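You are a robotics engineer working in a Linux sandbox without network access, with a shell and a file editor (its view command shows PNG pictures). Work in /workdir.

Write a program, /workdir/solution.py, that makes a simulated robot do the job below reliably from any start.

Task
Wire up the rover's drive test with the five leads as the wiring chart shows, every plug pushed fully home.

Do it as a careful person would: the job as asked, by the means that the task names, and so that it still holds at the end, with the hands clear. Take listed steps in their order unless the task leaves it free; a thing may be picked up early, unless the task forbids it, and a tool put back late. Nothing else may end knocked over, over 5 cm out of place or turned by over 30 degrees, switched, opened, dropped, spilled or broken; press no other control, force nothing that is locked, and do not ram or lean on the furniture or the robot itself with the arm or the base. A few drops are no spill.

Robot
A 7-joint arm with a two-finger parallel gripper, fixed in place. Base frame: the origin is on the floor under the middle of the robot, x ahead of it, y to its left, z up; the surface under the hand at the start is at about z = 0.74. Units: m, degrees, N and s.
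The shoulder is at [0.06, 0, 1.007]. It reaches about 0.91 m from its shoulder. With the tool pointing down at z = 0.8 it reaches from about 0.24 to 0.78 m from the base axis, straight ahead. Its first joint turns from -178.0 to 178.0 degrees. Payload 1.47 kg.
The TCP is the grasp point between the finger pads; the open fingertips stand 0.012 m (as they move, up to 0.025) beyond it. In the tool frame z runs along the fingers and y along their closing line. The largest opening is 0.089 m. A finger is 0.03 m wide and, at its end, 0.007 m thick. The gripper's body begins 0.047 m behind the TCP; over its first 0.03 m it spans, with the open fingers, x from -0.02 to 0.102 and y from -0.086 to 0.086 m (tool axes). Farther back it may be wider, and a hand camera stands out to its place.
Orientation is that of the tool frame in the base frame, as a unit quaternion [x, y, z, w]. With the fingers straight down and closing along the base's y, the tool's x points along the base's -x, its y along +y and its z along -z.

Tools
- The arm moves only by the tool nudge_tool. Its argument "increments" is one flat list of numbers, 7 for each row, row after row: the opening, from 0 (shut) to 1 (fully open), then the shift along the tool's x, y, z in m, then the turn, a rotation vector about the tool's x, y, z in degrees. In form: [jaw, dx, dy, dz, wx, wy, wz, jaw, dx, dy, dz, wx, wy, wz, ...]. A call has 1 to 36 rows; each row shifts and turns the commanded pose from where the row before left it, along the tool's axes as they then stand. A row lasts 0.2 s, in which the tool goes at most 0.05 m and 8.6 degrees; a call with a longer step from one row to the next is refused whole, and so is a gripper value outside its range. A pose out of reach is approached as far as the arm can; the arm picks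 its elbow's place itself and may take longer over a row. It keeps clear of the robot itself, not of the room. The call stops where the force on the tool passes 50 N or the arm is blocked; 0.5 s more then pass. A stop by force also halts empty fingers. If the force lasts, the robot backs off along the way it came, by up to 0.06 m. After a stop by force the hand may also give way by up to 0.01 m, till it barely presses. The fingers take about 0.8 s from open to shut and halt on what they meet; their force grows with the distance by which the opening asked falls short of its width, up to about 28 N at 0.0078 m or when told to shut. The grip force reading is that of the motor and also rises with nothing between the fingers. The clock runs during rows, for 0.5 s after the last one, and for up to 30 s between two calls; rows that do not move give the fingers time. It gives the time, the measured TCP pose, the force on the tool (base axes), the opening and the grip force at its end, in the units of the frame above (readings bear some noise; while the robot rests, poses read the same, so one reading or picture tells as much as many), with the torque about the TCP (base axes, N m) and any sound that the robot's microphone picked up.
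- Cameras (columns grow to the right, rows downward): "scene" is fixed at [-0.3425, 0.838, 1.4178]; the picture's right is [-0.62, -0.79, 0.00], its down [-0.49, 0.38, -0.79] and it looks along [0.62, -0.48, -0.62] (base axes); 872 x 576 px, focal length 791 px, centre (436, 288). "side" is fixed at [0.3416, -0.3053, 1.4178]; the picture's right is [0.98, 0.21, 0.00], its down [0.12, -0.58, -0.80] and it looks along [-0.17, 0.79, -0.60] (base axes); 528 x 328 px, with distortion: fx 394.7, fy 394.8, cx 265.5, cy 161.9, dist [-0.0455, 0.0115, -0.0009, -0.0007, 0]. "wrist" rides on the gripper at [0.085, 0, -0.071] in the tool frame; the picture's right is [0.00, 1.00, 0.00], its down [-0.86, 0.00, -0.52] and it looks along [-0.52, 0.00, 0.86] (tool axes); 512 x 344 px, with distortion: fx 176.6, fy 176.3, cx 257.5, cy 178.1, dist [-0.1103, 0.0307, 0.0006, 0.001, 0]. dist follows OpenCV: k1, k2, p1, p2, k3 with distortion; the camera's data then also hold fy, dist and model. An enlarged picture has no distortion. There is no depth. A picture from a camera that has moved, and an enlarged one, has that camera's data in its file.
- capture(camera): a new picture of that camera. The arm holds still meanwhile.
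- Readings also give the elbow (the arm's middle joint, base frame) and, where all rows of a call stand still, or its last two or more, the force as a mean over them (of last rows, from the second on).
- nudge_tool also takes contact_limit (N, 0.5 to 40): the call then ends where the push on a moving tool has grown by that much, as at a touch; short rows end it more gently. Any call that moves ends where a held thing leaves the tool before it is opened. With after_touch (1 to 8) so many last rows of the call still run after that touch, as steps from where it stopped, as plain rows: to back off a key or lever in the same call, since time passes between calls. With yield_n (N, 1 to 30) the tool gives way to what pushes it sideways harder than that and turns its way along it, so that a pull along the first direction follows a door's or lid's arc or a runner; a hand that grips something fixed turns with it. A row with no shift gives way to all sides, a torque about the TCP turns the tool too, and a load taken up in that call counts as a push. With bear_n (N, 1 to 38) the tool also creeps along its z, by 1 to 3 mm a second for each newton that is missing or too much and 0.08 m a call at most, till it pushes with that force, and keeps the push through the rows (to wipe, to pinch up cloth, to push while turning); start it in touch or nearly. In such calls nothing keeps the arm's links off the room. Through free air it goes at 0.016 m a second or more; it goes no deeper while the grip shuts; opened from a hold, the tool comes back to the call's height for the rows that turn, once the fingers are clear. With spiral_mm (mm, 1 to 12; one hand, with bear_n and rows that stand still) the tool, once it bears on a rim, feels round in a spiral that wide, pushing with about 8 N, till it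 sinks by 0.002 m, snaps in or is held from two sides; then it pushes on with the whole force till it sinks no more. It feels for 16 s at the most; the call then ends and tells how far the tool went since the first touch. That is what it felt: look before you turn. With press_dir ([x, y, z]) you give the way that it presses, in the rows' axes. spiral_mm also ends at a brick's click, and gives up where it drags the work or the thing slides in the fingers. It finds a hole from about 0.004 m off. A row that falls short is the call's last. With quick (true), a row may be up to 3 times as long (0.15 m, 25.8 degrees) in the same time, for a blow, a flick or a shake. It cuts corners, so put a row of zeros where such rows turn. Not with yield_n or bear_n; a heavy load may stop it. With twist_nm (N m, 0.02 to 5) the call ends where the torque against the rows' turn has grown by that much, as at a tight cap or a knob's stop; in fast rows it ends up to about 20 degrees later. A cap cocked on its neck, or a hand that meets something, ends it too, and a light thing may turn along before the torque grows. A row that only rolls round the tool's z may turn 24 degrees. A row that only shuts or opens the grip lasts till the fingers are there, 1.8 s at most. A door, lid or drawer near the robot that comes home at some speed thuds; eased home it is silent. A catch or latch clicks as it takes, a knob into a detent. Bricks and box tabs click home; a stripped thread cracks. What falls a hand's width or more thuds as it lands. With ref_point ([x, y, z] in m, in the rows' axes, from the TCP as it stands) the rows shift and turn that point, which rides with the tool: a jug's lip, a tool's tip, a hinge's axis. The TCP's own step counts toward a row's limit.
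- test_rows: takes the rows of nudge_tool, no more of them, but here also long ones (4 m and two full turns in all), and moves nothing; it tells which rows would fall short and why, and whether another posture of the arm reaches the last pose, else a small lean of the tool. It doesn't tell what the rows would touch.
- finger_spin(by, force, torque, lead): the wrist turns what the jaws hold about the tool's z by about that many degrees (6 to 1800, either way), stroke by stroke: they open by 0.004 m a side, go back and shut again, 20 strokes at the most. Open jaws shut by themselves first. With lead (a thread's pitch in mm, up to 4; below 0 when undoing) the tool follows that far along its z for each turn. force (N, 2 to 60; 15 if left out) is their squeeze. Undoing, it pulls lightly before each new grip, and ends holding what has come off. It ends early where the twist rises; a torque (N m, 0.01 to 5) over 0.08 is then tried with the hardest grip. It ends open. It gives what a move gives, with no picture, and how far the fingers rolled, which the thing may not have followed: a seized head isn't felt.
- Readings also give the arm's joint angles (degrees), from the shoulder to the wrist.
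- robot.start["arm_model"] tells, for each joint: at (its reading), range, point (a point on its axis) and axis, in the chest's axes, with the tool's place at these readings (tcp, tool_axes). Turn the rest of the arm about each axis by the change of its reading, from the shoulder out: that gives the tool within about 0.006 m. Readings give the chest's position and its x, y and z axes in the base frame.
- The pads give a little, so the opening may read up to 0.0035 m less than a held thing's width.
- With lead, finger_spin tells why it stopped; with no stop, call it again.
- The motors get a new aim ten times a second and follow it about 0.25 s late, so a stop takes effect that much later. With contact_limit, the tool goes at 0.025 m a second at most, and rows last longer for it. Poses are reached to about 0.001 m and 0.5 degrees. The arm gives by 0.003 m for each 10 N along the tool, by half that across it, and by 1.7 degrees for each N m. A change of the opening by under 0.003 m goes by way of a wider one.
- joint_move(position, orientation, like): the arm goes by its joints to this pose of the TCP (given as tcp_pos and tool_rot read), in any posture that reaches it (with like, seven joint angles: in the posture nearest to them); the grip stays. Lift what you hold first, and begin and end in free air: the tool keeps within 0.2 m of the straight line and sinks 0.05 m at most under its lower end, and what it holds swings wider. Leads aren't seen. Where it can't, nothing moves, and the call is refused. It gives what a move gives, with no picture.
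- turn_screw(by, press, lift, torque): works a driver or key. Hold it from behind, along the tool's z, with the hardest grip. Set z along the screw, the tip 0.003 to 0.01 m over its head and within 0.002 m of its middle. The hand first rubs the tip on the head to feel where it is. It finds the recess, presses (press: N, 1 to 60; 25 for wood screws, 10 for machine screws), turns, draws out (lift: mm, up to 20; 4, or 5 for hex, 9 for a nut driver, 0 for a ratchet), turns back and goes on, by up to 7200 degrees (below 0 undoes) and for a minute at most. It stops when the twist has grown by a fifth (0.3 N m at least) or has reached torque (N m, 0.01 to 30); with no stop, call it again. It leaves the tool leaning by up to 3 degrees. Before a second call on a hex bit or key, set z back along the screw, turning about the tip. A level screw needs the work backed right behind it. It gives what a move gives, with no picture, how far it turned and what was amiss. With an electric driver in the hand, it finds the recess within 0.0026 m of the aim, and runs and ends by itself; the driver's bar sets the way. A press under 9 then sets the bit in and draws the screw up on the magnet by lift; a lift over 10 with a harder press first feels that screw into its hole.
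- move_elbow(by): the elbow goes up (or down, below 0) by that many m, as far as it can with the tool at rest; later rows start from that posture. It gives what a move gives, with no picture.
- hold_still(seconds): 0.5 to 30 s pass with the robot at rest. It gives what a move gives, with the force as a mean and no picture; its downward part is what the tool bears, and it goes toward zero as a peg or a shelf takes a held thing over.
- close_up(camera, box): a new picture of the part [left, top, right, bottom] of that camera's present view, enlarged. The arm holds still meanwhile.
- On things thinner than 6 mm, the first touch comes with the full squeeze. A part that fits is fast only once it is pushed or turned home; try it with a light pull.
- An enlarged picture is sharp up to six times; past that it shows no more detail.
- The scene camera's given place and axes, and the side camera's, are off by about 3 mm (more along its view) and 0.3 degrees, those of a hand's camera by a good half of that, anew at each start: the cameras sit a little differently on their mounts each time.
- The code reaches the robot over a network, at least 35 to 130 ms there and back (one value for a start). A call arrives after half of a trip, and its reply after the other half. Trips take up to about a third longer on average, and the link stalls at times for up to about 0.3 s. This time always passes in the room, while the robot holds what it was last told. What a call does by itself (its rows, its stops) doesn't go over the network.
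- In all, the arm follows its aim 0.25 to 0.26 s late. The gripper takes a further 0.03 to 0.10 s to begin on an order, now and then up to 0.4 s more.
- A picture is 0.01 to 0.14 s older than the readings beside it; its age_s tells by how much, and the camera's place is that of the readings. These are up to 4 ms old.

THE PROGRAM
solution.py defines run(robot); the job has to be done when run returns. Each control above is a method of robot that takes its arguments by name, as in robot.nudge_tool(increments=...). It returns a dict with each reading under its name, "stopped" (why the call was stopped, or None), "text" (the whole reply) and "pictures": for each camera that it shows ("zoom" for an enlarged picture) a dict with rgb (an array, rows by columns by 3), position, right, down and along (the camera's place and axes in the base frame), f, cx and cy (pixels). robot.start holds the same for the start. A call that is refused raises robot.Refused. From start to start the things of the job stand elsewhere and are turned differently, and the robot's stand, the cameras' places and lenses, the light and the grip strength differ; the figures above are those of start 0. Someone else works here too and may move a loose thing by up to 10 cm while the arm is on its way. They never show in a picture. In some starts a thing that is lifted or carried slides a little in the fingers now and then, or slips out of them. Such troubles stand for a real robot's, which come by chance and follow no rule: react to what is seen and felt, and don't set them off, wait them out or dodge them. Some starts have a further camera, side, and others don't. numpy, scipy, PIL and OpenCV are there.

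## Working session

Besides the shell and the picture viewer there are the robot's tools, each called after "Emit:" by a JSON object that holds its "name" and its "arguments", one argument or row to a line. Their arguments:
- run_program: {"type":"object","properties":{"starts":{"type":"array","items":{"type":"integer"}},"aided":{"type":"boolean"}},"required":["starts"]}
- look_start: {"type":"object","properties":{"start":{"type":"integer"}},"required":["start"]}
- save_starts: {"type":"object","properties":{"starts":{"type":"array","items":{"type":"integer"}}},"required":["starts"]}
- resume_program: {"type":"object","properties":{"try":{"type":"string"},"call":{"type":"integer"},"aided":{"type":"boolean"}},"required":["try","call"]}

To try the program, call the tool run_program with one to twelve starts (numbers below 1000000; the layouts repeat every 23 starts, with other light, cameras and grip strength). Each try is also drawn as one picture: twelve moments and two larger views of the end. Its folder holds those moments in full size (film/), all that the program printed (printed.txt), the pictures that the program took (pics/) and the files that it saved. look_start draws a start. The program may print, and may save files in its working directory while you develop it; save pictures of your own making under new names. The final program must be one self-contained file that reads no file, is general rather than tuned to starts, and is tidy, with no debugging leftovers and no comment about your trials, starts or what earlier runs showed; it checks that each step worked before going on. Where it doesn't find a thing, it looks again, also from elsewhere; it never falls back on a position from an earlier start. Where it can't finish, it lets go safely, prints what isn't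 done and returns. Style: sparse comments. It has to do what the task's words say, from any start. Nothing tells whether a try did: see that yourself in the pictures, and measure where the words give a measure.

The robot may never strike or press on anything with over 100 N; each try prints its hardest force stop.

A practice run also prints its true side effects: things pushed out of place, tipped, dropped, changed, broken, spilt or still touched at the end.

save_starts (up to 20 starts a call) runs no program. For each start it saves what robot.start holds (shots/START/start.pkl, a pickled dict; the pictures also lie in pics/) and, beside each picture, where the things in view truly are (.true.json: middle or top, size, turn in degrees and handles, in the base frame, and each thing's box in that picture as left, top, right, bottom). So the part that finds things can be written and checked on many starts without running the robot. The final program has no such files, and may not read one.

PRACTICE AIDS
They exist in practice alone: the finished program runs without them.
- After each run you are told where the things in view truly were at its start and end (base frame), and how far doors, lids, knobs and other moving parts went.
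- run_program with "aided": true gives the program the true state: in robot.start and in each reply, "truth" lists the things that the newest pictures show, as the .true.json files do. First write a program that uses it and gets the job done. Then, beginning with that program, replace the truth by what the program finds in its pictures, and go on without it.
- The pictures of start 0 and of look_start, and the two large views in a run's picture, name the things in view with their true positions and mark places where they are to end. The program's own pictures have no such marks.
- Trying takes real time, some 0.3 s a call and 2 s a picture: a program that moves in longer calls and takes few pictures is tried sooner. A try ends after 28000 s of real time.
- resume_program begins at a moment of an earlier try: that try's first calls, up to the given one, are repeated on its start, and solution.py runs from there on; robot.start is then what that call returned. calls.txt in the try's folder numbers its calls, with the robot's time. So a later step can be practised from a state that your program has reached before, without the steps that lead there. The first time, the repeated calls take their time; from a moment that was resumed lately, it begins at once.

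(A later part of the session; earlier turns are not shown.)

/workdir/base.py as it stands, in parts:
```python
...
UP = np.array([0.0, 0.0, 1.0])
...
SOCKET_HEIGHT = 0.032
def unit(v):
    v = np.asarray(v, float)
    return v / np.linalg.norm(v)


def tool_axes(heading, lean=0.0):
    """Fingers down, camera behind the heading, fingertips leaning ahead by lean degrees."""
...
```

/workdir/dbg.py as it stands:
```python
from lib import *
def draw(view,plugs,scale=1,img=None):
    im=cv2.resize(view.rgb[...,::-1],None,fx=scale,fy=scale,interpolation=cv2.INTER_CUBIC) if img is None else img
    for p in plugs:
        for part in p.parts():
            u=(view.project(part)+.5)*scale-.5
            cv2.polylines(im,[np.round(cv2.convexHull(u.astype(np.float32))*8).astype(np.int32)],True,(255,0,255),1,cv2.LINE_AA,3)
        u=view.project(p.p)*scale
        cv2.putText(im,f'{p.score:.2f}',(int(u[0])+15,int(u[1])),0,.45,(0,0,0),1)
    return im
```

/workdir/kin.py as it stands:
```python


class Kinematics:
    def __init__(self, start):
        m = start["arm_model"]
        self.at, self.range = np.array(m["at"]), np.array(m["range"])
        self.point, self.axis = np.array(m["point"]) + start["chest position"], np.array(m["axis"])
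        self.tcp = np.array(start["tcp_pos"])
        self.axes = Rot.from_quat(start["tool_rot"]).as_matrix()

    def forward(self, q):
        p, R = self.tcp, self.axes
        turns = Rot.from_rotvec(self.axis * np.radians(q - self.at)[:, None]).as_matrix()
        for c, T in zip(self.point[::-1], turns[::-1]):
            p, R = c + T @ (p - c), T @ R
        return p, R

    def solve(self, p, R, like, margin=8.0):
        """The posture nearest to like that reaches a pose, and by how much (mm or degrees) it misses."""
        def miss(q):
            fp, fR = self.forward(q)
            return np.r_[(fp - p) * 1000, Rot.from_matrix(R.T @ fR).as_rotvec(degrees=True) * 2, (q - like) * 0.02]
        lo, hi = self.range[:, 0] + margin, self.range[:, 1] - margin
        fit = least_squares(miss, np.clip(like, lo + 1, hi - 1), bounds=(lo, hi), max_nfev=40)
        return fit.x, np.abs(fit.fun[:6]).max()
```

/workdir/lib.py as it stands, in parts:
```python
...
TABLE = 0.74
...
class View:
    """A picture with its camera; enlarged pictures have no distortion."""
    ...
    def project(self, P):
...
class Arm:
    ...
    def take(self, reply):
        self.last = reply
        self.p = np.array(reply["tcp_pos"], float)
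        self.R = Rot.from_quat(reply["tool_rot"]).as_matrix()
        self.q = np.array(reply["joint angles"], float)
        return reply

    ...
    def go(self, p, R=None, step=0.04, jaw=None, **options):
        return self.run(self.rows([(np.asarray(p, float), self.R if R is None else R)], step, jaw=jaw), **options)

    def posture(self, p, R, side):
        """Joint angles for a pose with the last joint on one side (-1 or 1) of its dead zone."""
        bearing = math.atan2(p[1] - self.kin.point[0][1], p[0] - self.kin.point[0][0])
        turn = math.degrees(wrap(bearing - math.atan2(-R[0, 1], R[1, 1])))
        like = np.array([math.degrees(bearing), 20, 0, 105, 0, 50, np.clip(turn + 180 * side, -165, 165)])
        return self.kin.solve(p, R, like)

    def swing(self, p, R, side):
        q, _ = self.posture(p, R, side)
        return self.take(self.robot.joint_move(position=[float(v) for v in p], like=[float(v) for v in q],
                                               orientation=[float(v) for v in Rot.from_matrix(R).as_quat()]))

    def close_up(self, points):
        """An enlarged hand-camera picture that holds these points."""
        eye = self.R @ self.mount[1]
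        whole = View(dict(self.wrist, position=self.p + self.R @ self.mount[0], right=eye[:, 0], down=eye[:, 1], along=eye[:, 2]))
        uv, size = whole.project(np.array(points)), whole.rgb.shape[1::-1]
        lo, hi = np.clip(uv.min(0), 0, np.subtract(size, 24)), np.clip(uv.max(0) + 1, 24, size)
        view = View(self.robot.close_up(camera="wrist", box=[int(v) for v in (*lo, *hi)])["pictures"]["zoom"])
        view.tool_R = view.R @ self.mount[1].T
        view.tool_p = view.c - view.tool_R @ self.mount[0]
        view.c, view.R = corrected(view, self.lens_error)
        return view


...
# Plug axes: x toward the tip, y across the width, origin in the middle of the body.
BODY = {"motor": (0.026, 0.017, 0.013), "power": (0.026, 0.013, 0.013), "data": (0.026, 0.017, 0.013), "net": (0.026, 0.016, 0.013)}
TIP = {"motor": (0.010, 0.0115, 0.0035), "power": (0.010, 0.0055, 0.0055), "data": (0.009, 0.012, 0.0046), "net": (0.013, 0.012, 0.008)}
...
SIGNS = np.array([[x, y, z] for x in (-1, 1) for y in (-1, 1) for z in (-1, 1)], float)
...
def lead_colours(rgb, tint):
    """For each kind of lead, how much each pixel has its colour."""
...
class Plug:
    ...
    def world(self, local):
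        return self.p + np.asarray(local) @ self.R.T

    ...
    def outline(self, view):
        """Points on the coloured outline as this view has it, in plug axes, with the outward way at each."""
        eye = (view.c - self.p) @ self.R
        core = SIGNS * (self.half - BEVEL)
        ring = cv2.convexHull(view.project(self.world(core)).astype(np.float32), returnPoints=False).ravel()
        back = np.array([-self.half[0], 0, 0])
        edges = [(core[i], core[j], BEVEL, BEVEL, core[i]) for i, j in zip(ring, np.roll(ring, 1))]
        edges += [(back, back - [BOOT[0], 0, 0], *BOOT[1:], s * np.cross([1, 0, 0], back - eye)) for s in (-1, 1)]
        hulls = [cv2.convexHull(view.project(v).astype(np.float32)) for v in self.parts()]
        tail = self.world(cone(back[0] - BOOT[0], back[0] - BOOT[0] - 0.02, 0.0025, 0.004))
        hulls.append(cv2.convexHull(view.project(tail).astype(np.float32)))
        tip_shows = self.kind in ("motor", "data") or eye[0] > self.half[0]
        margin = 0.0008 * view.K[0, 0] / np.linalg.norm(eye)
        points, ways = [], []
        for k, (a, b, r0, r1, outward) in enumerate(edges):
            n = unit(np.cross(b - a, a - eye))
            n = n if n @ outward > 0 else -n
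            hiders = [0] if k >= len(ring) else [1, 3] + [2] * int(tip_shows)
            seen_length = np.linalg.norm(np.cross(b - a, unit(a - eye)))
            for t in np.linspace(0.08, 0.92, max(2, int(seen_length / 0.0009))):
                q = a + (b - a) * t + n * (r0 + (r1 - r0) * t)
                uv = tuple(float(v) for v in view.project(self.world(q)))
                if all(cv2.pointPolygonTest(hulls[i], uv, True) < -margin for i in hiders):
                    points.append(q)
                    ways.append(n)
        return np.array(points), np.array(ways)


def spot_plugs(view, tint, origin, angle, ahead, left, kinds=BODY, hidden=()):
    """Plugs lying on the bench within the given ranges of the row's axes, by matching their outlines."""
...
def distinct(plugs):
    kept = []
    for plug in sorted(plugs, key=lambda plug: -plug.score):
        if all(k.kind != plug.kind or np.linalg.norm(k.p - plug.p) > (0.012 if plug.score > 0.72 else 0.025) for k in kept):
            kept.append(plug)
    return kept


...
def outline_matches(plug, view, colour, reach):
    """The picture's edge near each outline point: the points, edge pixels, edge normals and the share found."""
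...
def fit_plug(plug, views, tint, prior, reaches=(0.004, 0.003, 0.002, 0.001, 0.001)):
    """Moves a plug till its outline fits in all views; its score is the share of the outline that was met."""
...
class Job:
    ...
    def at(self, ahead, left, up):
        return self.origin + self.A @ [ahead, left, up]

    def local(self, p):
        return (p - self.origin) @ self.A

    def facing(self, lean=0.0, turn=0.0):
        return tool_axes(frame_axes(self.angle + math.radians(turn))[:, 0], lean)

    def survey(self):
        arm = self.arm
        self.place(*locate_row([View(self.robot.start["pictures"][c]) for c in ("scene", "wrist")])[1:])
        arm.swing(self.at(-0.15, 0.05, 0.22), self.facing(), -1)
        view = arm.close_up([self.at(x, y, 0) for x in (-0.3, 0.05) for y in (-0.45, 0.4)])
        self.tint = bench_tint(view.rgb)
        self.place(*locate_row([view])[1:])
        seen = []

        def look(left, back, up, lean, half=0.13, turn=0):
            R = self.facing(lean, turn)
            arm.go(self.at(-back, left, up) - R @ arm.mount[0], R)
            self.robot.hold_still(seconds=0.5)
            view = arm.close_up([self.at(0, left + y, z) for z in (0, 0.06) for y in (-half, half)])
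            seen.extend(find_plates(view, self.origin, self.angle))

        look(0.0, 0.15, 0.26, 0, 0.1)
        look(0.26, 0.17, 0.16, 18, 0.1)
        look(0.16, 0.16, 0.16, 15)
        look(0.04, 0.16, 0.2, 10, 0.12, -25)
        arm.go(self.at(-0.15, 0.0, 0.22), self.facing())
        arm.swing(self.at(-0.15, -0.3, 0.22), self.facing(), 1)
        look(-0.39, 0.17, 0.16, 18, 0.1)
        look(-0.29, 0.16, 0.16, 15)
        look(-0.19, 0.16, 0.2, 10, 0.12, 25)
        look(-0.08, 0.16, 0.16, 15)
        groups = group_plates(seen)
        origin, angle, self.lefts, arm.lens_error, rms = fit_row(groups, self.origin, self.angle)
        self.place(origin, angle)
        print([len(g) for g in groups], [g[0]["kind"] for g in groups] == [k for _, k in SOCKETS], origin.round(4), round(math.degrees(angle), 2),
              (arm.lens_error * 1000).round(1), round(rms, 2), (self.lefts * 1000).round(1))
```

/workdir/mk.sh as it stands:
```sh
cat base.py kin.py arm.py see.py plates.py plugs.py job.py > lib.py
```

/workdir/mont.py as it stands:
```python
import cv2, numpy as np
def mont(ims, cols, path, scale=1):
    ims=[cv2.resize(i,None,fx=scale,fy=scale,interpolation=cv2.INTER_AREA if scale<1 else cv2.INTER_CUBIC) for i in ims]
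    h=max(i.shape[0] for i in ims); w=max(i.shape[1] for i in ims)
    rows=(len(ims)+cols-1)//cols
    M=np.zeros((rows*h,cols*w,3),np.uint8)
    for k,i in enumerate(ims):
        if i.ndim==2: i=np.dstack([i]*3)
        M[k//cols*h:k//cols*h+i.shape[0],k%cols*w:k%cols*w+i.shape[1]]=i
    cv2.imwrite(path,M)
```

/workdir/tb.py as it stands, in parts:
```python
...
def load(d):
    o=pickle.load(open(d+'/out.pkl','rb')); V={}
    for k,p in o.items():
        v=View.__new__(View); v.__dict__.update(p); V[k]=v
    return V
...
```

Emit:
{"name": "run_program", "arguments": {
  "starts": [0,23,20]
}}

```text
start 0: the program ran to its end; ended at 180 s after 148 calls; force stops 2, the hardest at 79 N; side effects: none; picture: runs/007_start0/film.png
truly, at the start (base frame, m): yellow motor lead middle [0.031, 0.386, 0.739]; yellow motor plug middle [0.023, 0.497, 0.746], turned -20.0 degrees; yellow motor plug middle [0.108, 0.467, 0.747], turned -20.0 degrees; red power lead middle [0.082, 0.436, 0.743]; red power plug middle [0.154, 0.522, 0.746], turned -64.0 degrees; red power plug middle [0.194, 0.441, 0.746], turned -64.0 degrees; white data lead middle [0.222, 0.345, 0.744]; white data plug middle [0.26, 0.449, 0.746], turned -43.0 degrees; white data plug middle [0.326, 0.388, 0.746], turned -45.0 degrees; blue network lead middle [0.285, 0.327, 0.743]; blue network plug middle [0.311, 0.437, 0.746], turned -36.0 degrees; blue network plug middle [0.383, 0.384, 0.746], turned -36.0 degrees; yellow motor lead middle [0.339, 0.196, 0.743]; yellow motor plug middle [0.359, 0.306, 0.746], turned -34.0 degrees; yellow motor plug middle [0.434, 0.256, 0.746], turned -34.0 degrees
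truly, at the end (base frame, m): yellow motor lead middle [0.031, 0.386, 0.739]; yellow motor plug middle [0.023, 0.497, 0.746], turned -20.0 degrees; yellow motor plug middle [0.108, 0.467, 0.747], turned -20.0 degrees; red power lead middle [0.082, 0.436, 0.743]; red power plug middle [0.154, 0.522, 0.746], turned -64.0 degrees; red power plug middle [0.194, 0.441, 0.746], turned -64.0 degrees; white data lead middle [0.222, 0.345, 0.744]; white data plug middle [0.26, 0.449, 0.746], turned -43.0 degrees; white data plug middle [0.326, 0.388, 0.746], turned -45.0 degrees; blue network lead middle [0.285, 0.327, 0.743]; blue network plug middle [0.311, 0.437, 0.746], turned -36.0 degrees; blue network plug middle [0.383, 0.384, 0.746], turned -36.0 degrees; yellow motor lead middle [0.339, 0.196, 0.743]; yellow motor plug middle [0.359, 0.306, 0.746], turned -34.0 degrees; yellow motor plug middle [0.434, 0.256, 0.746], turned -34.0 degrees; wiring chart middle [0.519, 0.634, 0.873], turned -55.0 degrees
[1, 2, 2, 3, 3, 3, 3, 2, 3, 2, 2, 1] True [0.3095 0.5255 0.74  ] 44.99 [ 0.2  2.2 -2.4 -1.2  0.7  2.6] 0.07 [ 292.9  201.9  153.9   71.9   26.   -20.   -66.  -145.9 -192.  -238.  -322.  -412.1]
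10
0.0 0 0.0 0.0243 [-0.6, -0.3, 0.2] 0.0 stopped in row 22: the force on the tool changed by as much as was asked; the commanded pose now lies on the row's line, as far along as the tool got
0.0 0 0.18 0.0253 [-0.5, 0.4, -0.1] 0.016 stopped in row 17: the force on the tool changed by as much as was asked; the commanded pose now lies on the row's line, as far along as the tool got
0.0 0 0.35 0.0249 [-0.1, -1.5, 0.8] 0.0308 stopped in row 22: the force on the tool changed by as much as was asked; the commanded pose now lies on the row's line, as far along as the tool got
0 10 0.18 0.0275 [0.3, -1.1, 0.2] 0.016 stopped in row 14: the force on the tool changed by as much as was asked; the commanded pose now lies on the row's line, as far along as the tool got
0 20 0.18 0.0823 [-0.6, -0.7, 1.2] 0.0156 stopped in row 4: the force on the tool changed by as much as was asked; the commanded pose now lies on the row's line, as far along as the tool got
0.24 20 0.18 0.0348 [-2.4, -2.4, 0.2] 0.0154 stopped in row 3: the force on the tool changed by as much as was asked; the commanded pose now lies on the row's line, as far along as the tool got
clock: 178.6
tcp_pos: [0.123, 0.6795, 0.7748]
tool_rot: [-0.379, 0.909, 0.066, 0.157]
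contact_force: [-2.4, -2.4, 0.2]
moment: [-0.02, 0.04, -0.05]
finger_gap: 0.0154
grasp_force: 0.5
joint angles: [88.7, 45.9, -1.8, 87.4, -21.5, 33.8, -121.0]
elbow: [0.0676, 0.2437, 1.1743]
joints allow a turn about the tool's z of: [340.0, -70.0]
chest position: [0.0, -0.0001, 1.0071]
chest axes: [[1.0, 0.0, 0.0], [0.0, 1.0, 0.0001], [0.0, -0.0001, 1.0]]
stops so far: 2, the hardest at 79 N
stopped in row 3: the force on the tool changed by as much as was asked; the commanded pose now lies on the row's line, as far along as the tool got

start 23: the program ran to its end; ended at 170 s after 148 calls; force stops 0; side effects: none; picture: runs/007_start23/film.png
truly, at the start (base frame, m): yellow motor lead middle [0.031, 0.386, 0.739]; yellow motor plug middle [0.023, 0.497, 0.746], turned -20.0 degrees; yellow motor plug middle [0.108, 0.467, 0.747], turned -20.0 degrees; red power lead middle [0.082, 0.436, 0.743]; red power plug middle [0.154, 0.522, 0.746], turned -64.0 degrees; red power plug middle [0.194, 0.441, 0.746], turned -64.0 degrees; white data lead middle [0.222, 0.345, 0.744]; white data plug middle [0.26, 0.449, 0.746], turned -43.0 degrees; white data plug middle [0.326, 0.388, 0.746], turned -45.0 degrees; blue network lead middle [0.285, 0.327, 0.743]; blue network plug middle [0.311, 0.437, 0.746], turned -36.0 degrees; blue network plug middle [0.383, 0.384, 0.746], turned -36.0 degrees; yellow motor lead middle [0.339, 0.196, 0.743]; yellow motor plug middle [0.359, 0.306, 0.746], turned -34.0 degrees; yellow motor plug middle [0.434, 0.256, 0.746], turned -34.0 degrees; wiring chart middle [0.519, 0.634, 0.873], turned -55.0 degrees
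truly, at the end (base frame, m): yellow motor lead middle [0.031, 0.386, 0.739]; yellow motor plug middle [0.023, 0.497, 0.746], turned -20.0 degrees; yellow motor plug middle [0.108, 0.467, 0.747], turned -20.0 degrees; red power lead middle [0.082, 0.436, 0.743]; red power plug middle [0.154, 0.522, 0.746], turned -64.0 degrees; red power plug middle [0.194, 0.441, 0.746], turned -64.0 degrees; white data lead middle [0.222, 0.345, 0.744]; white data plug middle [0.26, 0.449, 0.746], turned -43.0 degrees; white data plug middle [0.326, 0.388, 0.746], turned -45.0 degrees; blue network lead middle [0.285, 0.327, 0.743]; blue network plug middle [0.311, 0.437, 0.746], turned -36.0 degrees; blue network plug middle [0.383, 0.384, 0.746], turned -36.0 degrees; yellow motor lead middle [0.339, 0.196, 0.743]; yellow motor plug middle [0.359, 0.306, 0.746], turned -34.0 degrees; yellow motor plug middle [0.434, 0.256, 0.746], turned -34.0 degrees; wiring chart middle [0.519, 0.634, 0.873], turned -55.0 degrees
[1, 2, 2, 3, 3, 3, 3, 2, 3, 2, 2, 2] True [0.3103 0.5243 0.74  ] 45.03 [ 0.2  1.  -1.8 -2.   0.6 -0.5] 0.08 [ 294.4  203.5  155.5   73.5   27.5  -18.5  -64.4 -144.5 -190.4 -236.4 -320.6 -410.6]
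10
0.0 0 0.0 0.0244 [-1.1, -1.1, 0.6] 0.0 stopped in row 15: the force on the tool changed by as much as was asked; the commanded pose now lies on the row's line, as far along as the tool got
0.0 0 0.18 0.0252 [-1.2, 0.2, 0.8] 0.0159 stopped in row 17: the force on the tool changed by as much as was asked; the commanded pose now lies on the row's line, as far along as the tool got
0.0 0 0.35 0.0248 [-0.3, -0.3, -0.4] 0.0306 stopped in row 14: the force on the tool changed by as much as was asked; the commanded pose now lies on the row's line, as far along as the tool got
0 10 0.18 0.0275 [0.4, -0.2, 0.0] 0.0162 stopped in row 12: the force on the tool changed by as much as was asked; the commanded pose now lies on the row's line, as far along as the tool got
0 20 0.18 0.0321 [-2.4, -1.7, 0.7] 0.0162 stopped in row 2: the force on the tool changed by as much as was asked; the commanded pose now lies on the row's line, as far along as the tool got
0.24 20 0.18 0.0334 [-2.7, -0.7, 0.1] 0.016 stopped in row 3: the force on the tool changed by as much as was asked; the commanded pose now lies on the row's line, as far along as the tool got
clock: 168.6
tcp_pos: [0.1251, 0.6774, 0.7734]
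tool_rot: [-0.376, 0.91, 0.068, 0.159]
contact_force: [-2.7, -0.7, 0.1]
moment: [-0.04, 0.07, -0.05]
finger_gap: 0.016
grasp_force: 0.1
joint angles: [89.3, 45.6, -2.9, 88.6, -21.0, 32.5, -121.0]
elbow: [0.0667, 0.2464, 1.1751]
joints allow a turn about the tool's z of: [340.0, -70.0]
chest position: [-0.0003, 0.0002, 1.0068]
chest axes: [[1.0, 0.0, 0.0001], [0.0, 1.0, 0.0], [-0.0001, 0.0, 1.0]]
stopped in row 3: the force on the tool changed by as much as was asked; the commanded pose now lies on the row's line, as far along as the tool got

start 20: the program ran to its end; ended at 172 s after 148 calls; force stops 0; side effects: none; picture: runs/007_start20/film.png
truly, at the start (base frame, m): yellow motor lead middle [0.028, 0.653, 0.743]; yellow motor plug middle [0.116, 0.723, 0.746], turned -75.0 degrees; yellow motor plug middle [0.14, 0.637, 0.746], turned -75.0 degrees; red power lead middle [0.131, 0.539, 0.743]; red power plug middle [0.205, 0.623, 0.746], turned -65.0 degrees; red power plug middle [0.243, 0.541, 0.746], turned -65.0 degrees; white data lead middle [0.332, 0.408, 0.744]; white data plug middle [0.324, 0.517, 0.746], turned -20.0 degrees; white data plug middle [0.41, 0.492, 0.746], turned -20.0 degrees; blue network lead middle [0.358, 0.337, 0.743]; blue network plug middle [0.429, 0.424, 0.747], turned -64.0 degrees; blue network plug middle [0.473, 0.343, 0.746], turned -64.0 degrees; yellow motor lead middle [0.426, 0.214, 0.743]; yellow motor plug middle [0.504, 0.294, 0.746], turned -68.0 degrees; yellow motor plug middle [0.538, 0.21, 0.746], turned -68.0 degrees
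truly, at the end (base frame, m): yellow motor lead middle [0.028, 0.653, 0.743]; yellow motor plug middle [0.116, 0.723, 0.746], turned -75.0 degrees; yellow motor plug middle [0.14, 0.637, 0.746], turned -75.0 degrees; red power lead middle [0.131, 0.539, 0.743]; red power plug middle [0.205, 0.623, 0.746], turned -65.0 degrees; red power plug middle [0.243, 0.541, 0.746], turned -65.0 degrees; white data lead middle [0.332, 0.408, 0.744]; white data plug middle [0.324, 0.517, 0.746], turned -20.0 degrees; white data plug middle [0.41, 0.492, 0.746], turned -20.0 degrees; blue network lead middle [0.358, 0.337, 0.743]; blue network plug middle [0.429, 0.424, 0.747], turned -64.0 degrees; blue network plug middle [0.473, 0.343, 0.746], turned -64.0 degrees; yellow motor lead middle [0.426, 0.214, 0.743]; yellow motor plug middle [0.504, 0.294, 0.746], turned -68.0 degrees; yellow motor plug middle [0.538, 0.21, 0.746], turned -68.0 degrees; wiring chart middle [0.614, 0.744, 0.873], turned -47.0 degrees
[1, 2, 2, 3, 3, 3, 3, 2, 3, 2, 2, 2] True [0.3804 0.5944 0.74  ] 45.02 [ 0.2  0.7 -5.1  1.2 -2.2 -0.9] 0.08 [ 293.2  202.2  154.1   72.2   26.2  -19.8  -65.8 -145.8 -191.7 -237.7 -321.7 -411.8]
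10
0.0 0 0.0 0.0245 [0.4, -0.2, 1.0] 0.0001 stopped in row 21: the force on the tool changed by as much as was asked; the commanded pose now lies on the row's line, as far along as the tool got
0.0 0 0.18 0.0254 [1.1, 0.4, 0.7] 0.016 stopped in row 15: the force on the tool changed by as much as was asked; the commanded pose now lies on the row's line, as far along as the tool got
0.0 0 0.35 0.025 [-0.6, -0.5, 0.5] 0.0308 stopped in row 18: the force on the tool changed by as much as was asked; the commanded pose now lies on the row's line, as far along as the tool got
0 10 0.18 0.0274 [-0.9, -1.0, 0.6] 0.0162 stopped in row 15: the force on the tool changed by as much as was asked; the commanded pose now lies on the row's line, as far along as the tool got
0 20 0.18 0.0289 [-0.2, -0.4, -0.9] 0.0162 stopped in row 16: the force on the tool changed by as much as was asked; the commanded pose now lies on the row's line, as far along as the tool got
0.24 20 0.18 0.0335 [-1.9, -3.2, -0.3] 0.016 stopped in row 6: the force on the tool changed by as much as was asked; the commanded pose now lies on the row's line, as far along as the tool got
clock: 170.2
tcp_pos: [0.1952, 0.7486, 0.7735]
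tool_rot: [-0.375, 0.91, 0.068, 0.162]
contact_force: [-1.9, -3.2, -0.3]
moment: [-0.09, 0.02, -0.07]
finger_gap: 0.016
grasp_force: 0.6
joint angles: [70.1, 66.0, 24.9, 55.1, -44.6, 51.1, -121.6]
elbow: [0.1411, 0.2767, 1.084]
joints allow a turn about the tool's z of: [330.0, -50.0]
chest position: [0.0002, -0.0002, 1.007]
chest axes: [[1.0, 0.0, 0.0], [0.0, 1.0, 0.0001], [0.0, -0.0001, 1.0]]
stopped in row 6: the force on the tool changed by as much as was asked; the commanded pose now lies on the row's line, as far along as the tool got
```

```bash
cd /workdir
cat > dims.py <<'E'
import lib
from lib import *
from dbg import *
from mont import *
import pickle,glob
np.set_printoptions(suppress=True,linewidth=200,precision=2)
def mkv(p):
    v=View.__new__(View); v.__dict__.update(p); return v
D={k:[] for k in BODY}
for d in glob.glob('runs/007*'):
    o=pickle.load(open(d+'/out.pkl','rb')); org,ang,tint=o['frame']
    for kind,p,R,views in o['plugs']:
        V=[mkv(v) for v in views]
        D[kind].append([fit_plug(Plug(kind,p,R),V,tint,on_bench),V,tint])
ims=[]
for kind,L in D.items():
    def setd(x):
        lib.BODY[kind]=tuple(x[:3]*1e-3); lib.BOOT=(0.012,x[3]*1e-3,x[4]*1e-3); lib.BEVEL=x[5]*1e-3
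    x=np.r_[np.array(BODY[kind])*1e3,4.2,2.8,1.0]
    def cost(x):
        setd(x); r=[]
        for e in L:
            p=Plug(kind,e[0].p,e[0].R)
            p=fit_plug(p,e[1],e[2],lambda p:np.zeros(1),(0.001,))
            e[0]=p
            for v in e[1]:
                q,ed,n,N=outline_matches(p,v,lead_colours(v.rgb,e[2])[kind],0.001)
                g=((v.project(p.world(q))-ed)*n).sum(1); r.append(np.log1p((g/0.15)**2).mean())
        return np.mean(r)
    c=cost(x)
    for step in (0.6,0.3,0.15):
        for i in range(6):
            for sg in (1,-1):
                moved=False
                while True:
                    y=x.copy(); y[i]+=sg*step; cy=cost(y)
                    if cy<c-1e-4: x,c=y,cy; moved=True
                    else: break
                if moved: break
    cost(x)
    print(kind,x,c,flush=True)
    for p,V,t in L: print('   ',round(p.score,2),round(p.spread,3),round((p.p[2]-TABLE)*1e3,2),np.degrees(p.R[2,:2]))
    ims+=[draw(v,[L[0][0]]) for v in L[0][1][:3]]
mont(ims,3,'v/a.png')
E
time python3 dims.py
```

```text
motor [27.5  16.7  11.5   4.35  2.65  1.15] 0.4160044097571902
    0.98 0.064 7.08 [0.21 1.23]
    0.98 0.082 6.13 [0.21 0.96]
    0.97 0.059 6.75 [0.26 0.81]
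power [27.5  12.55 11.95  4.65  2.5   1.15] 0.37804859644711336
    0.97 0.102 6.66 [-0.05  1.05]
    0.99 0.069 6.83 [-0.43  0.  ]
    0.98 0.052 6.7 [-0.12 -0.27]
    0.99 0.065 6.4 [ 0.41 -0.98]
    0.99 0.067 6.52 [-0.04 -0.06]
    0.99 0.058 6.62 [-0.63  0.07]
data [26.   16.7  11.35  4.2   2.65  1.  ] 0.5226274745728675
    0.97 0.047 6.62 [-0.06  1.65]
    0.97 0.109 6.53 [0.79 2.53]
    0.95 0.061 6.99 [ 0.2  -1.44]
    0.94 0.12 6.57 [-0.15 -1.75]
    0.93 0.059 6.63 [ 0.07 -0.95]
    0.96 0.051 6.88 [0.1  1.19]
net [27.05 15.4  12.25  4.5   2.65  1.  ] 0.509120369027428
    0.98 0.07 6.91 [-0.53  0.03]
    0.98 0.082 6.34 [-0.05  0.58]
    0.93 0.082 7.22 [-2.14 -2.4 ]
    0.97 0.085 6.34 [ 0.32 -0.38]
    0.95 0.098 5.99 [-0.12 -2.27]
    0.98 0.056 6.5 [-0.13 -0.02]
real	1m24.823s
user	1m15.620s
sys	0m9.293s
```

View /workdir/v/a.png

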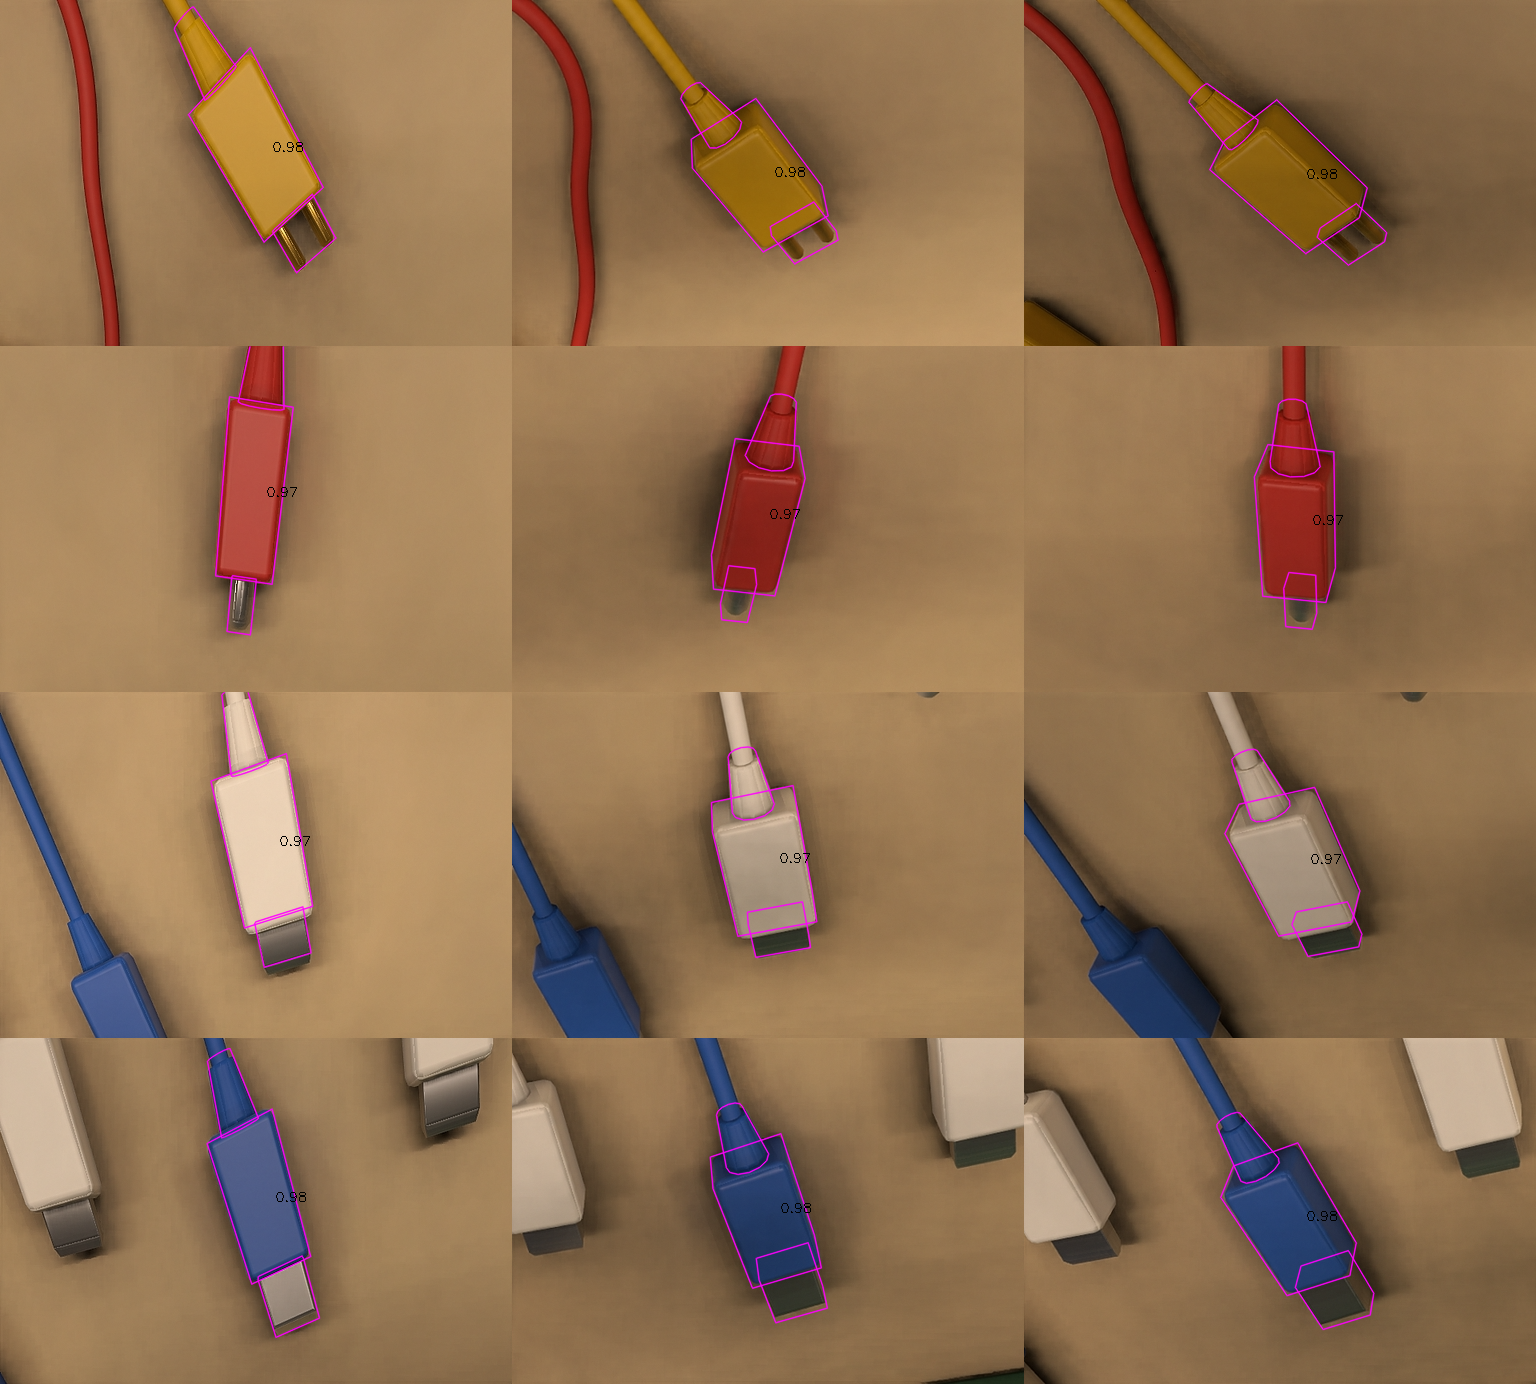

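```bash
cd /workdir; python3 - <<'E'
s=open('dims.py').read()
a=s.index('    def setd'); b=s.index('    def cost')
s=s[:a]+'''    W=BODY[kind][1]*1e3
    def setd(x):
        lib.BODY[kind]=tuple((np.array([28,W,13])-x[0]-[x[4],0,x[5]])*1e-3); lib.BOOT=(0.010,x[2]*1e-3,x[3]*1e-3); lib.BEVEL=x[1]*1e-3
    x=np.r_[0.2,2.0,4.4,2.9,0,0]
'''+s[b:]
s=s.replace('(0.6,0.3,0.15)','(0.3,0.1)')
open('dims.py','w').write(s)
E
time python3 dims.py
```

```text
motor [ 0.2  2.1  4.4  2.9 -0.   0. ] 0.3117173846292341
    1.0 0.065 7.1 [0.11 1.62]
    1.0 0.069 6.1 [0.29 0.92]
    1.0 0.04 6.72 [0.1  1.07]
power [ 0.2  2.4  4.5  2.9 -0.2 -0.6] 0.26059295322391995
    0.98 0.09 6.72 [-0.14  1.46]
    1.0 0.047 6.84 [-0.28 -0.03]
    1.0 0.035 6.67 [-0.05 -0.37]
    1.0 0.072 6.34 [ 0.64 -1.41]
    1.0 0.043 6.51 [-0.08 -0.11]
    1.0 0.036 6.59 [-0.69  0.13]
data [ 0.2  1.9  4.4  2.9 -0.1  0.3] 0.32850984061967137
    1.0 0.031 6.66 [-0.05  1.13]
    1.0 0.117 6.53 [0.43 2.12]
    0.99 0.056 7.04 [ 0.06 -1.31]
    1.0 0.089 6.6 [-0.49 -1.53]
    1.0 0.047 6.64 [-0.1  -0.94]
    1.0 0.041 6.91 [-0.08  1.6 ]
net [ 0.2  2.3  4.5  2.9  0.  -0.3] 0.42291414035438574
    0.99 0.09 6.98 [-0.18  0.75]
    0.99 0.119 6.38 [0.42 1.24]
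    0.94 0.046 7.23 [-2.01 -1.39]
    0.98 0.063 6.37 [ 0.77 -0.77]
    0.97 0.077 6.12 [ 0.24 -2.08]
    0.99 0.054 6.56 [ 0.15 -1.16]
real	1m0.920s
user	0m54.042s
sys	0m7.002s
```

```bash
cd /workdir; python3 - <<'E'
s=open('plugs.py').read()
a=s.index('BODY = {'); b=s.index('SIGNS =')
s=s[:a]+'''BODY = {"motor": (0.028, 0.017, 0.013), "power": (0.028, 0.013, 0.013), "data": (0.028, 0.017, 0.013), "net": (0.028, 0.016, 0.013)}
TIP = {"motor": (0.010, 0.0115, 0.0035), "power": (0.010, 0.005, 0.005), "data": (0.009, 0.012, 0.0046), "net": (0.013, 0.012, 0.008)}
BOOT = (0.010, 0.00445, 0.0029)
BEVEL = 0.002
'''+s[b:]
s=s.replace("core = SIGNS * (self.half - BEVEL)","core = SIGNS * (self.half - BEVEL - 0.0001)")
open('plugs.py','w').write(s)
s=open('arm.py').read()
s=s.replace('''    def posture(''','''    def settle(self, p, R, tol=0.0005, tries=4, **options):
        """Goes to a pose and takes up what the arm falls short by."""
        for _ in range(tries):
            reply = self.go(p, R, step=0.01, **options)
            if reply["stopped"] or (np.linalg.norm(self.p - p) < tol and turn_between(self.R, R) < 0.6):
                break
        return reply

    def posture(''').replace('''        eye = self.R @ self.mount[1]
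''','''        if self.last.get("still") is None:
            self.take(dict(self.robot.hold_still(seconds=0.5), still=True))
        eye = self.R @ self.mount[1]
''')
open('arm.py','w').write(s)
s=open('job.py').read()
s=s.replace("            self.robot.hold_still(seconds=0.5)\n","")
open('job.py','w').write(s)
E
cat >> base.py <<'E'


def turn_between(R1, R2):
    return math.degrees(Rot.from_matrix(R1.T @ R2).magnitude())
E
sh mk.sh; cat lib.py > solution.py; cat >> solution.py <<'E'

import pickle
def run(robot):
    np.set_printoptions(suppress=True, linewidth=200, precision=2)
    j = Job(robot); a = j.arm
    j.survey()
    out = {}
    a.go(j.at(-0.15, -0.1, 0.2), j.facing())
    def overview(side):
        a.swing(j.at(-0.15, -0.05 - 0.1 * side, 0.22), j.facing(), side)
        P = []
        for y0 in (0.25, 0, -0.25):
            v = a.close_up([j.at(x, y0 + y, 0) for x in (-0.22, 0.0) for y in (-0.17, 0.17)])
            P += spot_plugs(v, j.tint, j.origin, j.angle, (-0.3, -0.005), (-0.5, 0.45))
        return sorted(distinct(P), key=lambda p: -j.local(p.p)[1])
    for kind, idx, sock, side in (("data", 0, 5, -1), ("power", -1, 4, -1), ("net", 0, 9, 1), ("motor", 1, 3, -1)):
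        p = [p for p in overview(side) if p.kind == kind][idx]
        lean = 8
        s, c = math.sin(math.radians(lean)), math.cos(math.radians(lean))
        def grasp(p):
            h = unit(p.R[:, 0] * [1, 1, 0])
            q = p.p + h * (0.0112 - 0.0253 * s - 0.015 * c)
            q[2] = TABLE + 0.0012 + 0.0253 * c + 0.015 * s
            return q, tool_axes(h, lean)
        g, R = grasp(p)
        a.go(p.p + UP * 0.2 - p.R[:, 0] * 0.02 - R @ a.mount[0], R, jaw=0.34)
        v1 = a.close_up(p.world(SIGNS * [0.03, 0.02, 0.01]))
        a.go(g + UP * 0.09, R)
        a.go(g + UP * 0.05, R)
        v2 = a.close_up(p.world(SIGNS * [0.03, 0.02, 0.01]))
        p = fit_plug(p, [v1, v2], j.tint, on_bench)
        print(kind, "fit", round(p.score, 2), j.local(p.p) * 1000, np.degrees(p.R[2, :2]))
        g, R = grasp(p)
        a.go(g + UP * 0.016, R, step=0.012); a.settle(g + UP * 0.016, R)
        r = a.go(g, R, step=0.003, contact_limit=6); print((a.p - g) * 1000, r["stopped"])
        r = a.run([[0, 0, 0, 0, 0, 0, 0]]); print("gap", r["finger_gap"], r["grasp_force"], r["contact_force"])
        rel = Plug(kind, (p.p - a.p) @ a.R, a.R.T @ p.R)
        a.go(a.p + UP * 0.04, step=0.01)
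        def toolfor(rel, ahead):
            R = j.A @ rel.R.T
            return j.at(ahead - 0.014 - TIP[kind][0], j.lefts[sock], SOCKET_HEIGHT) - R @ rel.p, R
        q, R = toolfor(rel, -0.03)
        a.go(q + UP * 0.015, R, step=0.02); a.go(q, R, step=0.01)
        guess = Plug(kind, a.p + a.R @ rel.p, a.R @ rel.R)
        v = a.close_up(guess.world(SIGNS * [0.028, 0.015, 0.01])); out[kind + "hand"] = vars(v)
        def prior(t):
            Rr = v.tool_R.T @ t.R
            return np.array([Rr[1, 0] / 0.02, Rr[1, 2] / 0.02])
        f = fit_plug(guess, [v], j.tint, prior); out[kind + "hand"]["plug"] = (kind, f.p, f.R)
        print("hand", round(f.score, 2), f.spread, (f.p - guess.p) @ guess.R * 1000, Rot.from_matrix(guess.R.T @ f.R).as_rotvec(degrees=True), a.last["contact_force"], a.last["finger_gap"])
        rel = Plug(kind, (f.p - v.tool_p) @ v.tool_R, v.tool_R.T @ f.R)
        q, R = toolfor(rel, -0.003)
        a.settle(q, R)
        out[kind + "near"] = vars(a.close_up(Plug(kind, a.p + a.R @ rel.p, a.R @ rel.R).world(SIGNS * [0.035, 0.015, 0.01])))
        f0 = np.array(a.last["contact_force"])
        for k in range(26):
            r = a.run([[0, *(j.A[:, 0] * 0.001 @ a.R), 0, 0, 0], [0] * 7, [0] * 7])
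            F = (r["contact_force"] - f0) @ j.A
            print("  ", k, (j.local(a.p + a.R @ (rel.p + rel.R[:, 0] * (0.014 + TIP[kind][0]))) - [0, j.lefts[sock], SOCKET_HEIGHT]) * 1000, F, {k: v for k, v in r.items() if "sound" in k or "hear" in k})
            if F[0] < -24: break
        print(r["text"][-300:])
        out[kind + "in"] = vars(a.close_up(Plug(kind, a.p + a.R @ rel.p, a.R @ rel.R).world(SIGNS * [0.035, 0.015, 0.01])))
        a.go(a.p - j.A[:, 0] * 0.004, step=0.002)
        a.run([[0.3, 0, 0, 0, 0, 0, 0]])
        a.go(a.p + UP * 0.03 - j.A[:, 0] * 0.004, step=0.01); a.go(j.at(0.05, j.lefts[sock], 0.16), j.facing(0), jaw=1)
        out[kind + "top"] = vars(a.close_up(j.at(-0.015, j.lefts[sock], SOCKET_HEIGHT) + SIGNS * 0.02))
        a.go(j.at(-0.1, j.lefts[sock], 0.2))
    pickle.dump(out, open("out.pkl", "wb"))
E
```

```text
(no output)
```

Emit:
{"name": "run_program", "arguments": {
  "starts": [6]
}}

```text
start 6: the program crashed; ended at 19 s after 17 calls; force stops 0; side effects: none; picture: runs/008_start6/film.png
truly, at the start (base frame, m): yellow motor lead middle [0.211, 0.471, 0.743]; yellow motor plug middle [0.242, 0.579, 0.746], turned -40.0 degrees; yellow motor plug middle [0.311, 0.521, 0.746], turned -40.0 degrees; red power lead middle [0.306, 0.389, 0.743]; red power plug middle [0.349, 0.492, 0.746], turned -46.0 degrees; red power plug middle [0.411, 0.427, 0.746], turned -46.0 degrees; white data lead middle [0.365, 0.24, 0.743]; white data plug middle [0.421, 0.337, 0.746], turned -53.0 degrees; white data plug middle [0.475, 0.264, 0.746], turned -53.0 degrees; blue network lead middle [0.503, 0.163, 0.743]; blue network plug middle [0.551, 0.266, 0.746], turned -48.0 degrees; blue network plug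 middle [0.611, 0.199, 0.746], turned -48.0 degrees; yellow motor lead middle [0.649, 0.023, 0.743]; yellow motor plug middle [0.643, 0.135, 0.746], turned -21.0 degrees; yellow motor plug middle [0.727, 0.103, 0.746], turned -21.0 degrees
truly, at the end (base frame, m): yellow motor lead middle [0.211, 0.471, 0.743]; yellow motor plug middle [0.242, 0.579, 0.746], turned -40.0 degrees; yellow motor plug middle [0.311, 0.521, 0.746], turned -40.0 degrees; red power lead middle [0.306, 0.389, 0.743]; red power plug middle [0.349, 0.492, 0.746], turned -46.0 degrees; red power plug middle [0.411, 0.427, 0.746], turned -46.0 degrees; white data lead middle [0.365, 0.24, 0.743]; white data plug middle [0.421, 0.337, 0.746], turned -53.0 degrees; white data plug middle [0.475, 0.264, 0.746], turned -53.0 degrees; blue network lead middle [0.503, 0.163, 0.743]; blue network plug middle [0.551, 0.266, 0.746], turned -48.0 degrees; blue network plug middle [0.611, 0.199, 0.746], turned -48.0 degrees; yellow motor lead middle [0.649, 0.023, 0.743]; yellow motor plug middle [0.643, 0.135, 0.746], turned -21.0 degrees; yellow motor plug middle [0.727, 0.103, 0.746], turned -21.0 degrees; wiring chart middle [0.612, 0.669, 0.873], turned -31.0 degrees
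Traceback (most recent call last):
  File "solution.py", line 568, in run
    j.survey()
    ~~~~~~~~^^
  File "solution.py", line 553, in survey
    arm.swing(self.at(-0.15, -0.3, 0.22), self.facing(), 1)
    ~~~~~~~~~^^^^^^^^^^^^^^^^^^^^^^^^^^^^^^^^^^^^^^^^^^^^^^
  File "solution.py", line 146, in swing
    return self.take(self.robot.joint_move(position=[float(v) for v in p], like=[float(v) for v in q],
                     ~~~~~~~~~~~~~~~~~~~~~^^^^^^^^^^^^^^^^^^^^^^^^^^^^^^^^^^^^^^^^^^^^^^^^^^^^^^^^^^^^
Refused: it found no way there; nothing moved
```

```bash
cd /workdir; python3 - <<'E'
s=open('arm.py').read()
a=s.index('    def swing('); b=s.index('    def close_up')
s=s[:a]+'''    def roll_to(self, angle):
        by = angle - self.q[6]
        n = math.ceil(abs(by) / 20)
        if abs(by) > 3:
            self.run([[self.jaw, 0, 0, 0, 0, 0, by / n]] * n)

    def unwind(self, side):
        """In free air: raises the elbow and brings the last joint to one side of its dead zone."""
        if abs(self.q[2]) > 20:
            self.roll_to(np.clip(self.q[6], -100, 100))
            self.take(self.robot.move_elbow(by=0.25))
        if self.q[6] * side < 100:
            self.roll_to(130 * side)

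'''+s[b:]
open('arm.py','w').write(s)
s=open('job.py').read()
s=s.replace('''    def survey(self):''','''    def stand(self, side, left=None):
        """Brings the hand to a free place high over the leads, in the posture for one side of the bench."""
        arm = self.arm
        across = self.local(arm.kin.point[0])[1]
        if arm.p[2] < TABLE + 0.15:
            arm.go([*arm.p[:2], TABLE + 0.15])
        if arm.q[6] * side < 100 or abs(arm.q[2]) > 20:
            spot = self.at(-0.16, across - np.sign(arm.q[6]) * 0.06, 0.22)
            arm.go(spot, tool_axes(np.cross(arm.R[:, 1], UP)))
            arm.unwind(side)
        arm.go(self.at(-0.15, across - 0.1 * side if left is None else left, 0.22), self.facing())

    def survey(self):''')
s=s.replace("        arm.swing(self.at(-0.15, 0.05, 0.22), self.facing(), -1)\n","        self.stand(-1)\n")
s=s.replace('''        arm.go(self.at(-0.15, 0.0, 0.22), self.facing())
        arm.swing(self.at(-0.15, -0.3, 0.22), self.facing(), 1)
''','''        self.stand(1)
''')
open('job.py','w').write(s)
s=open('solution.py').read()
t=s[s.index('\nimport pickle'):]
t=t.replace("a.swing(j.at(-0.15, -0.05 - 0.1 * side, 0.22), j.facing(), side)","j.stand(side); print('stand', a.q)").replace("    a.go(j.at(-0.15, -0.1, 0.2), j.facing())\n","")
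open('exp.py','w').write(t)
E
sh mk.sh; cat lib.py exp.py > solution.py
```

```text
(no output)
```

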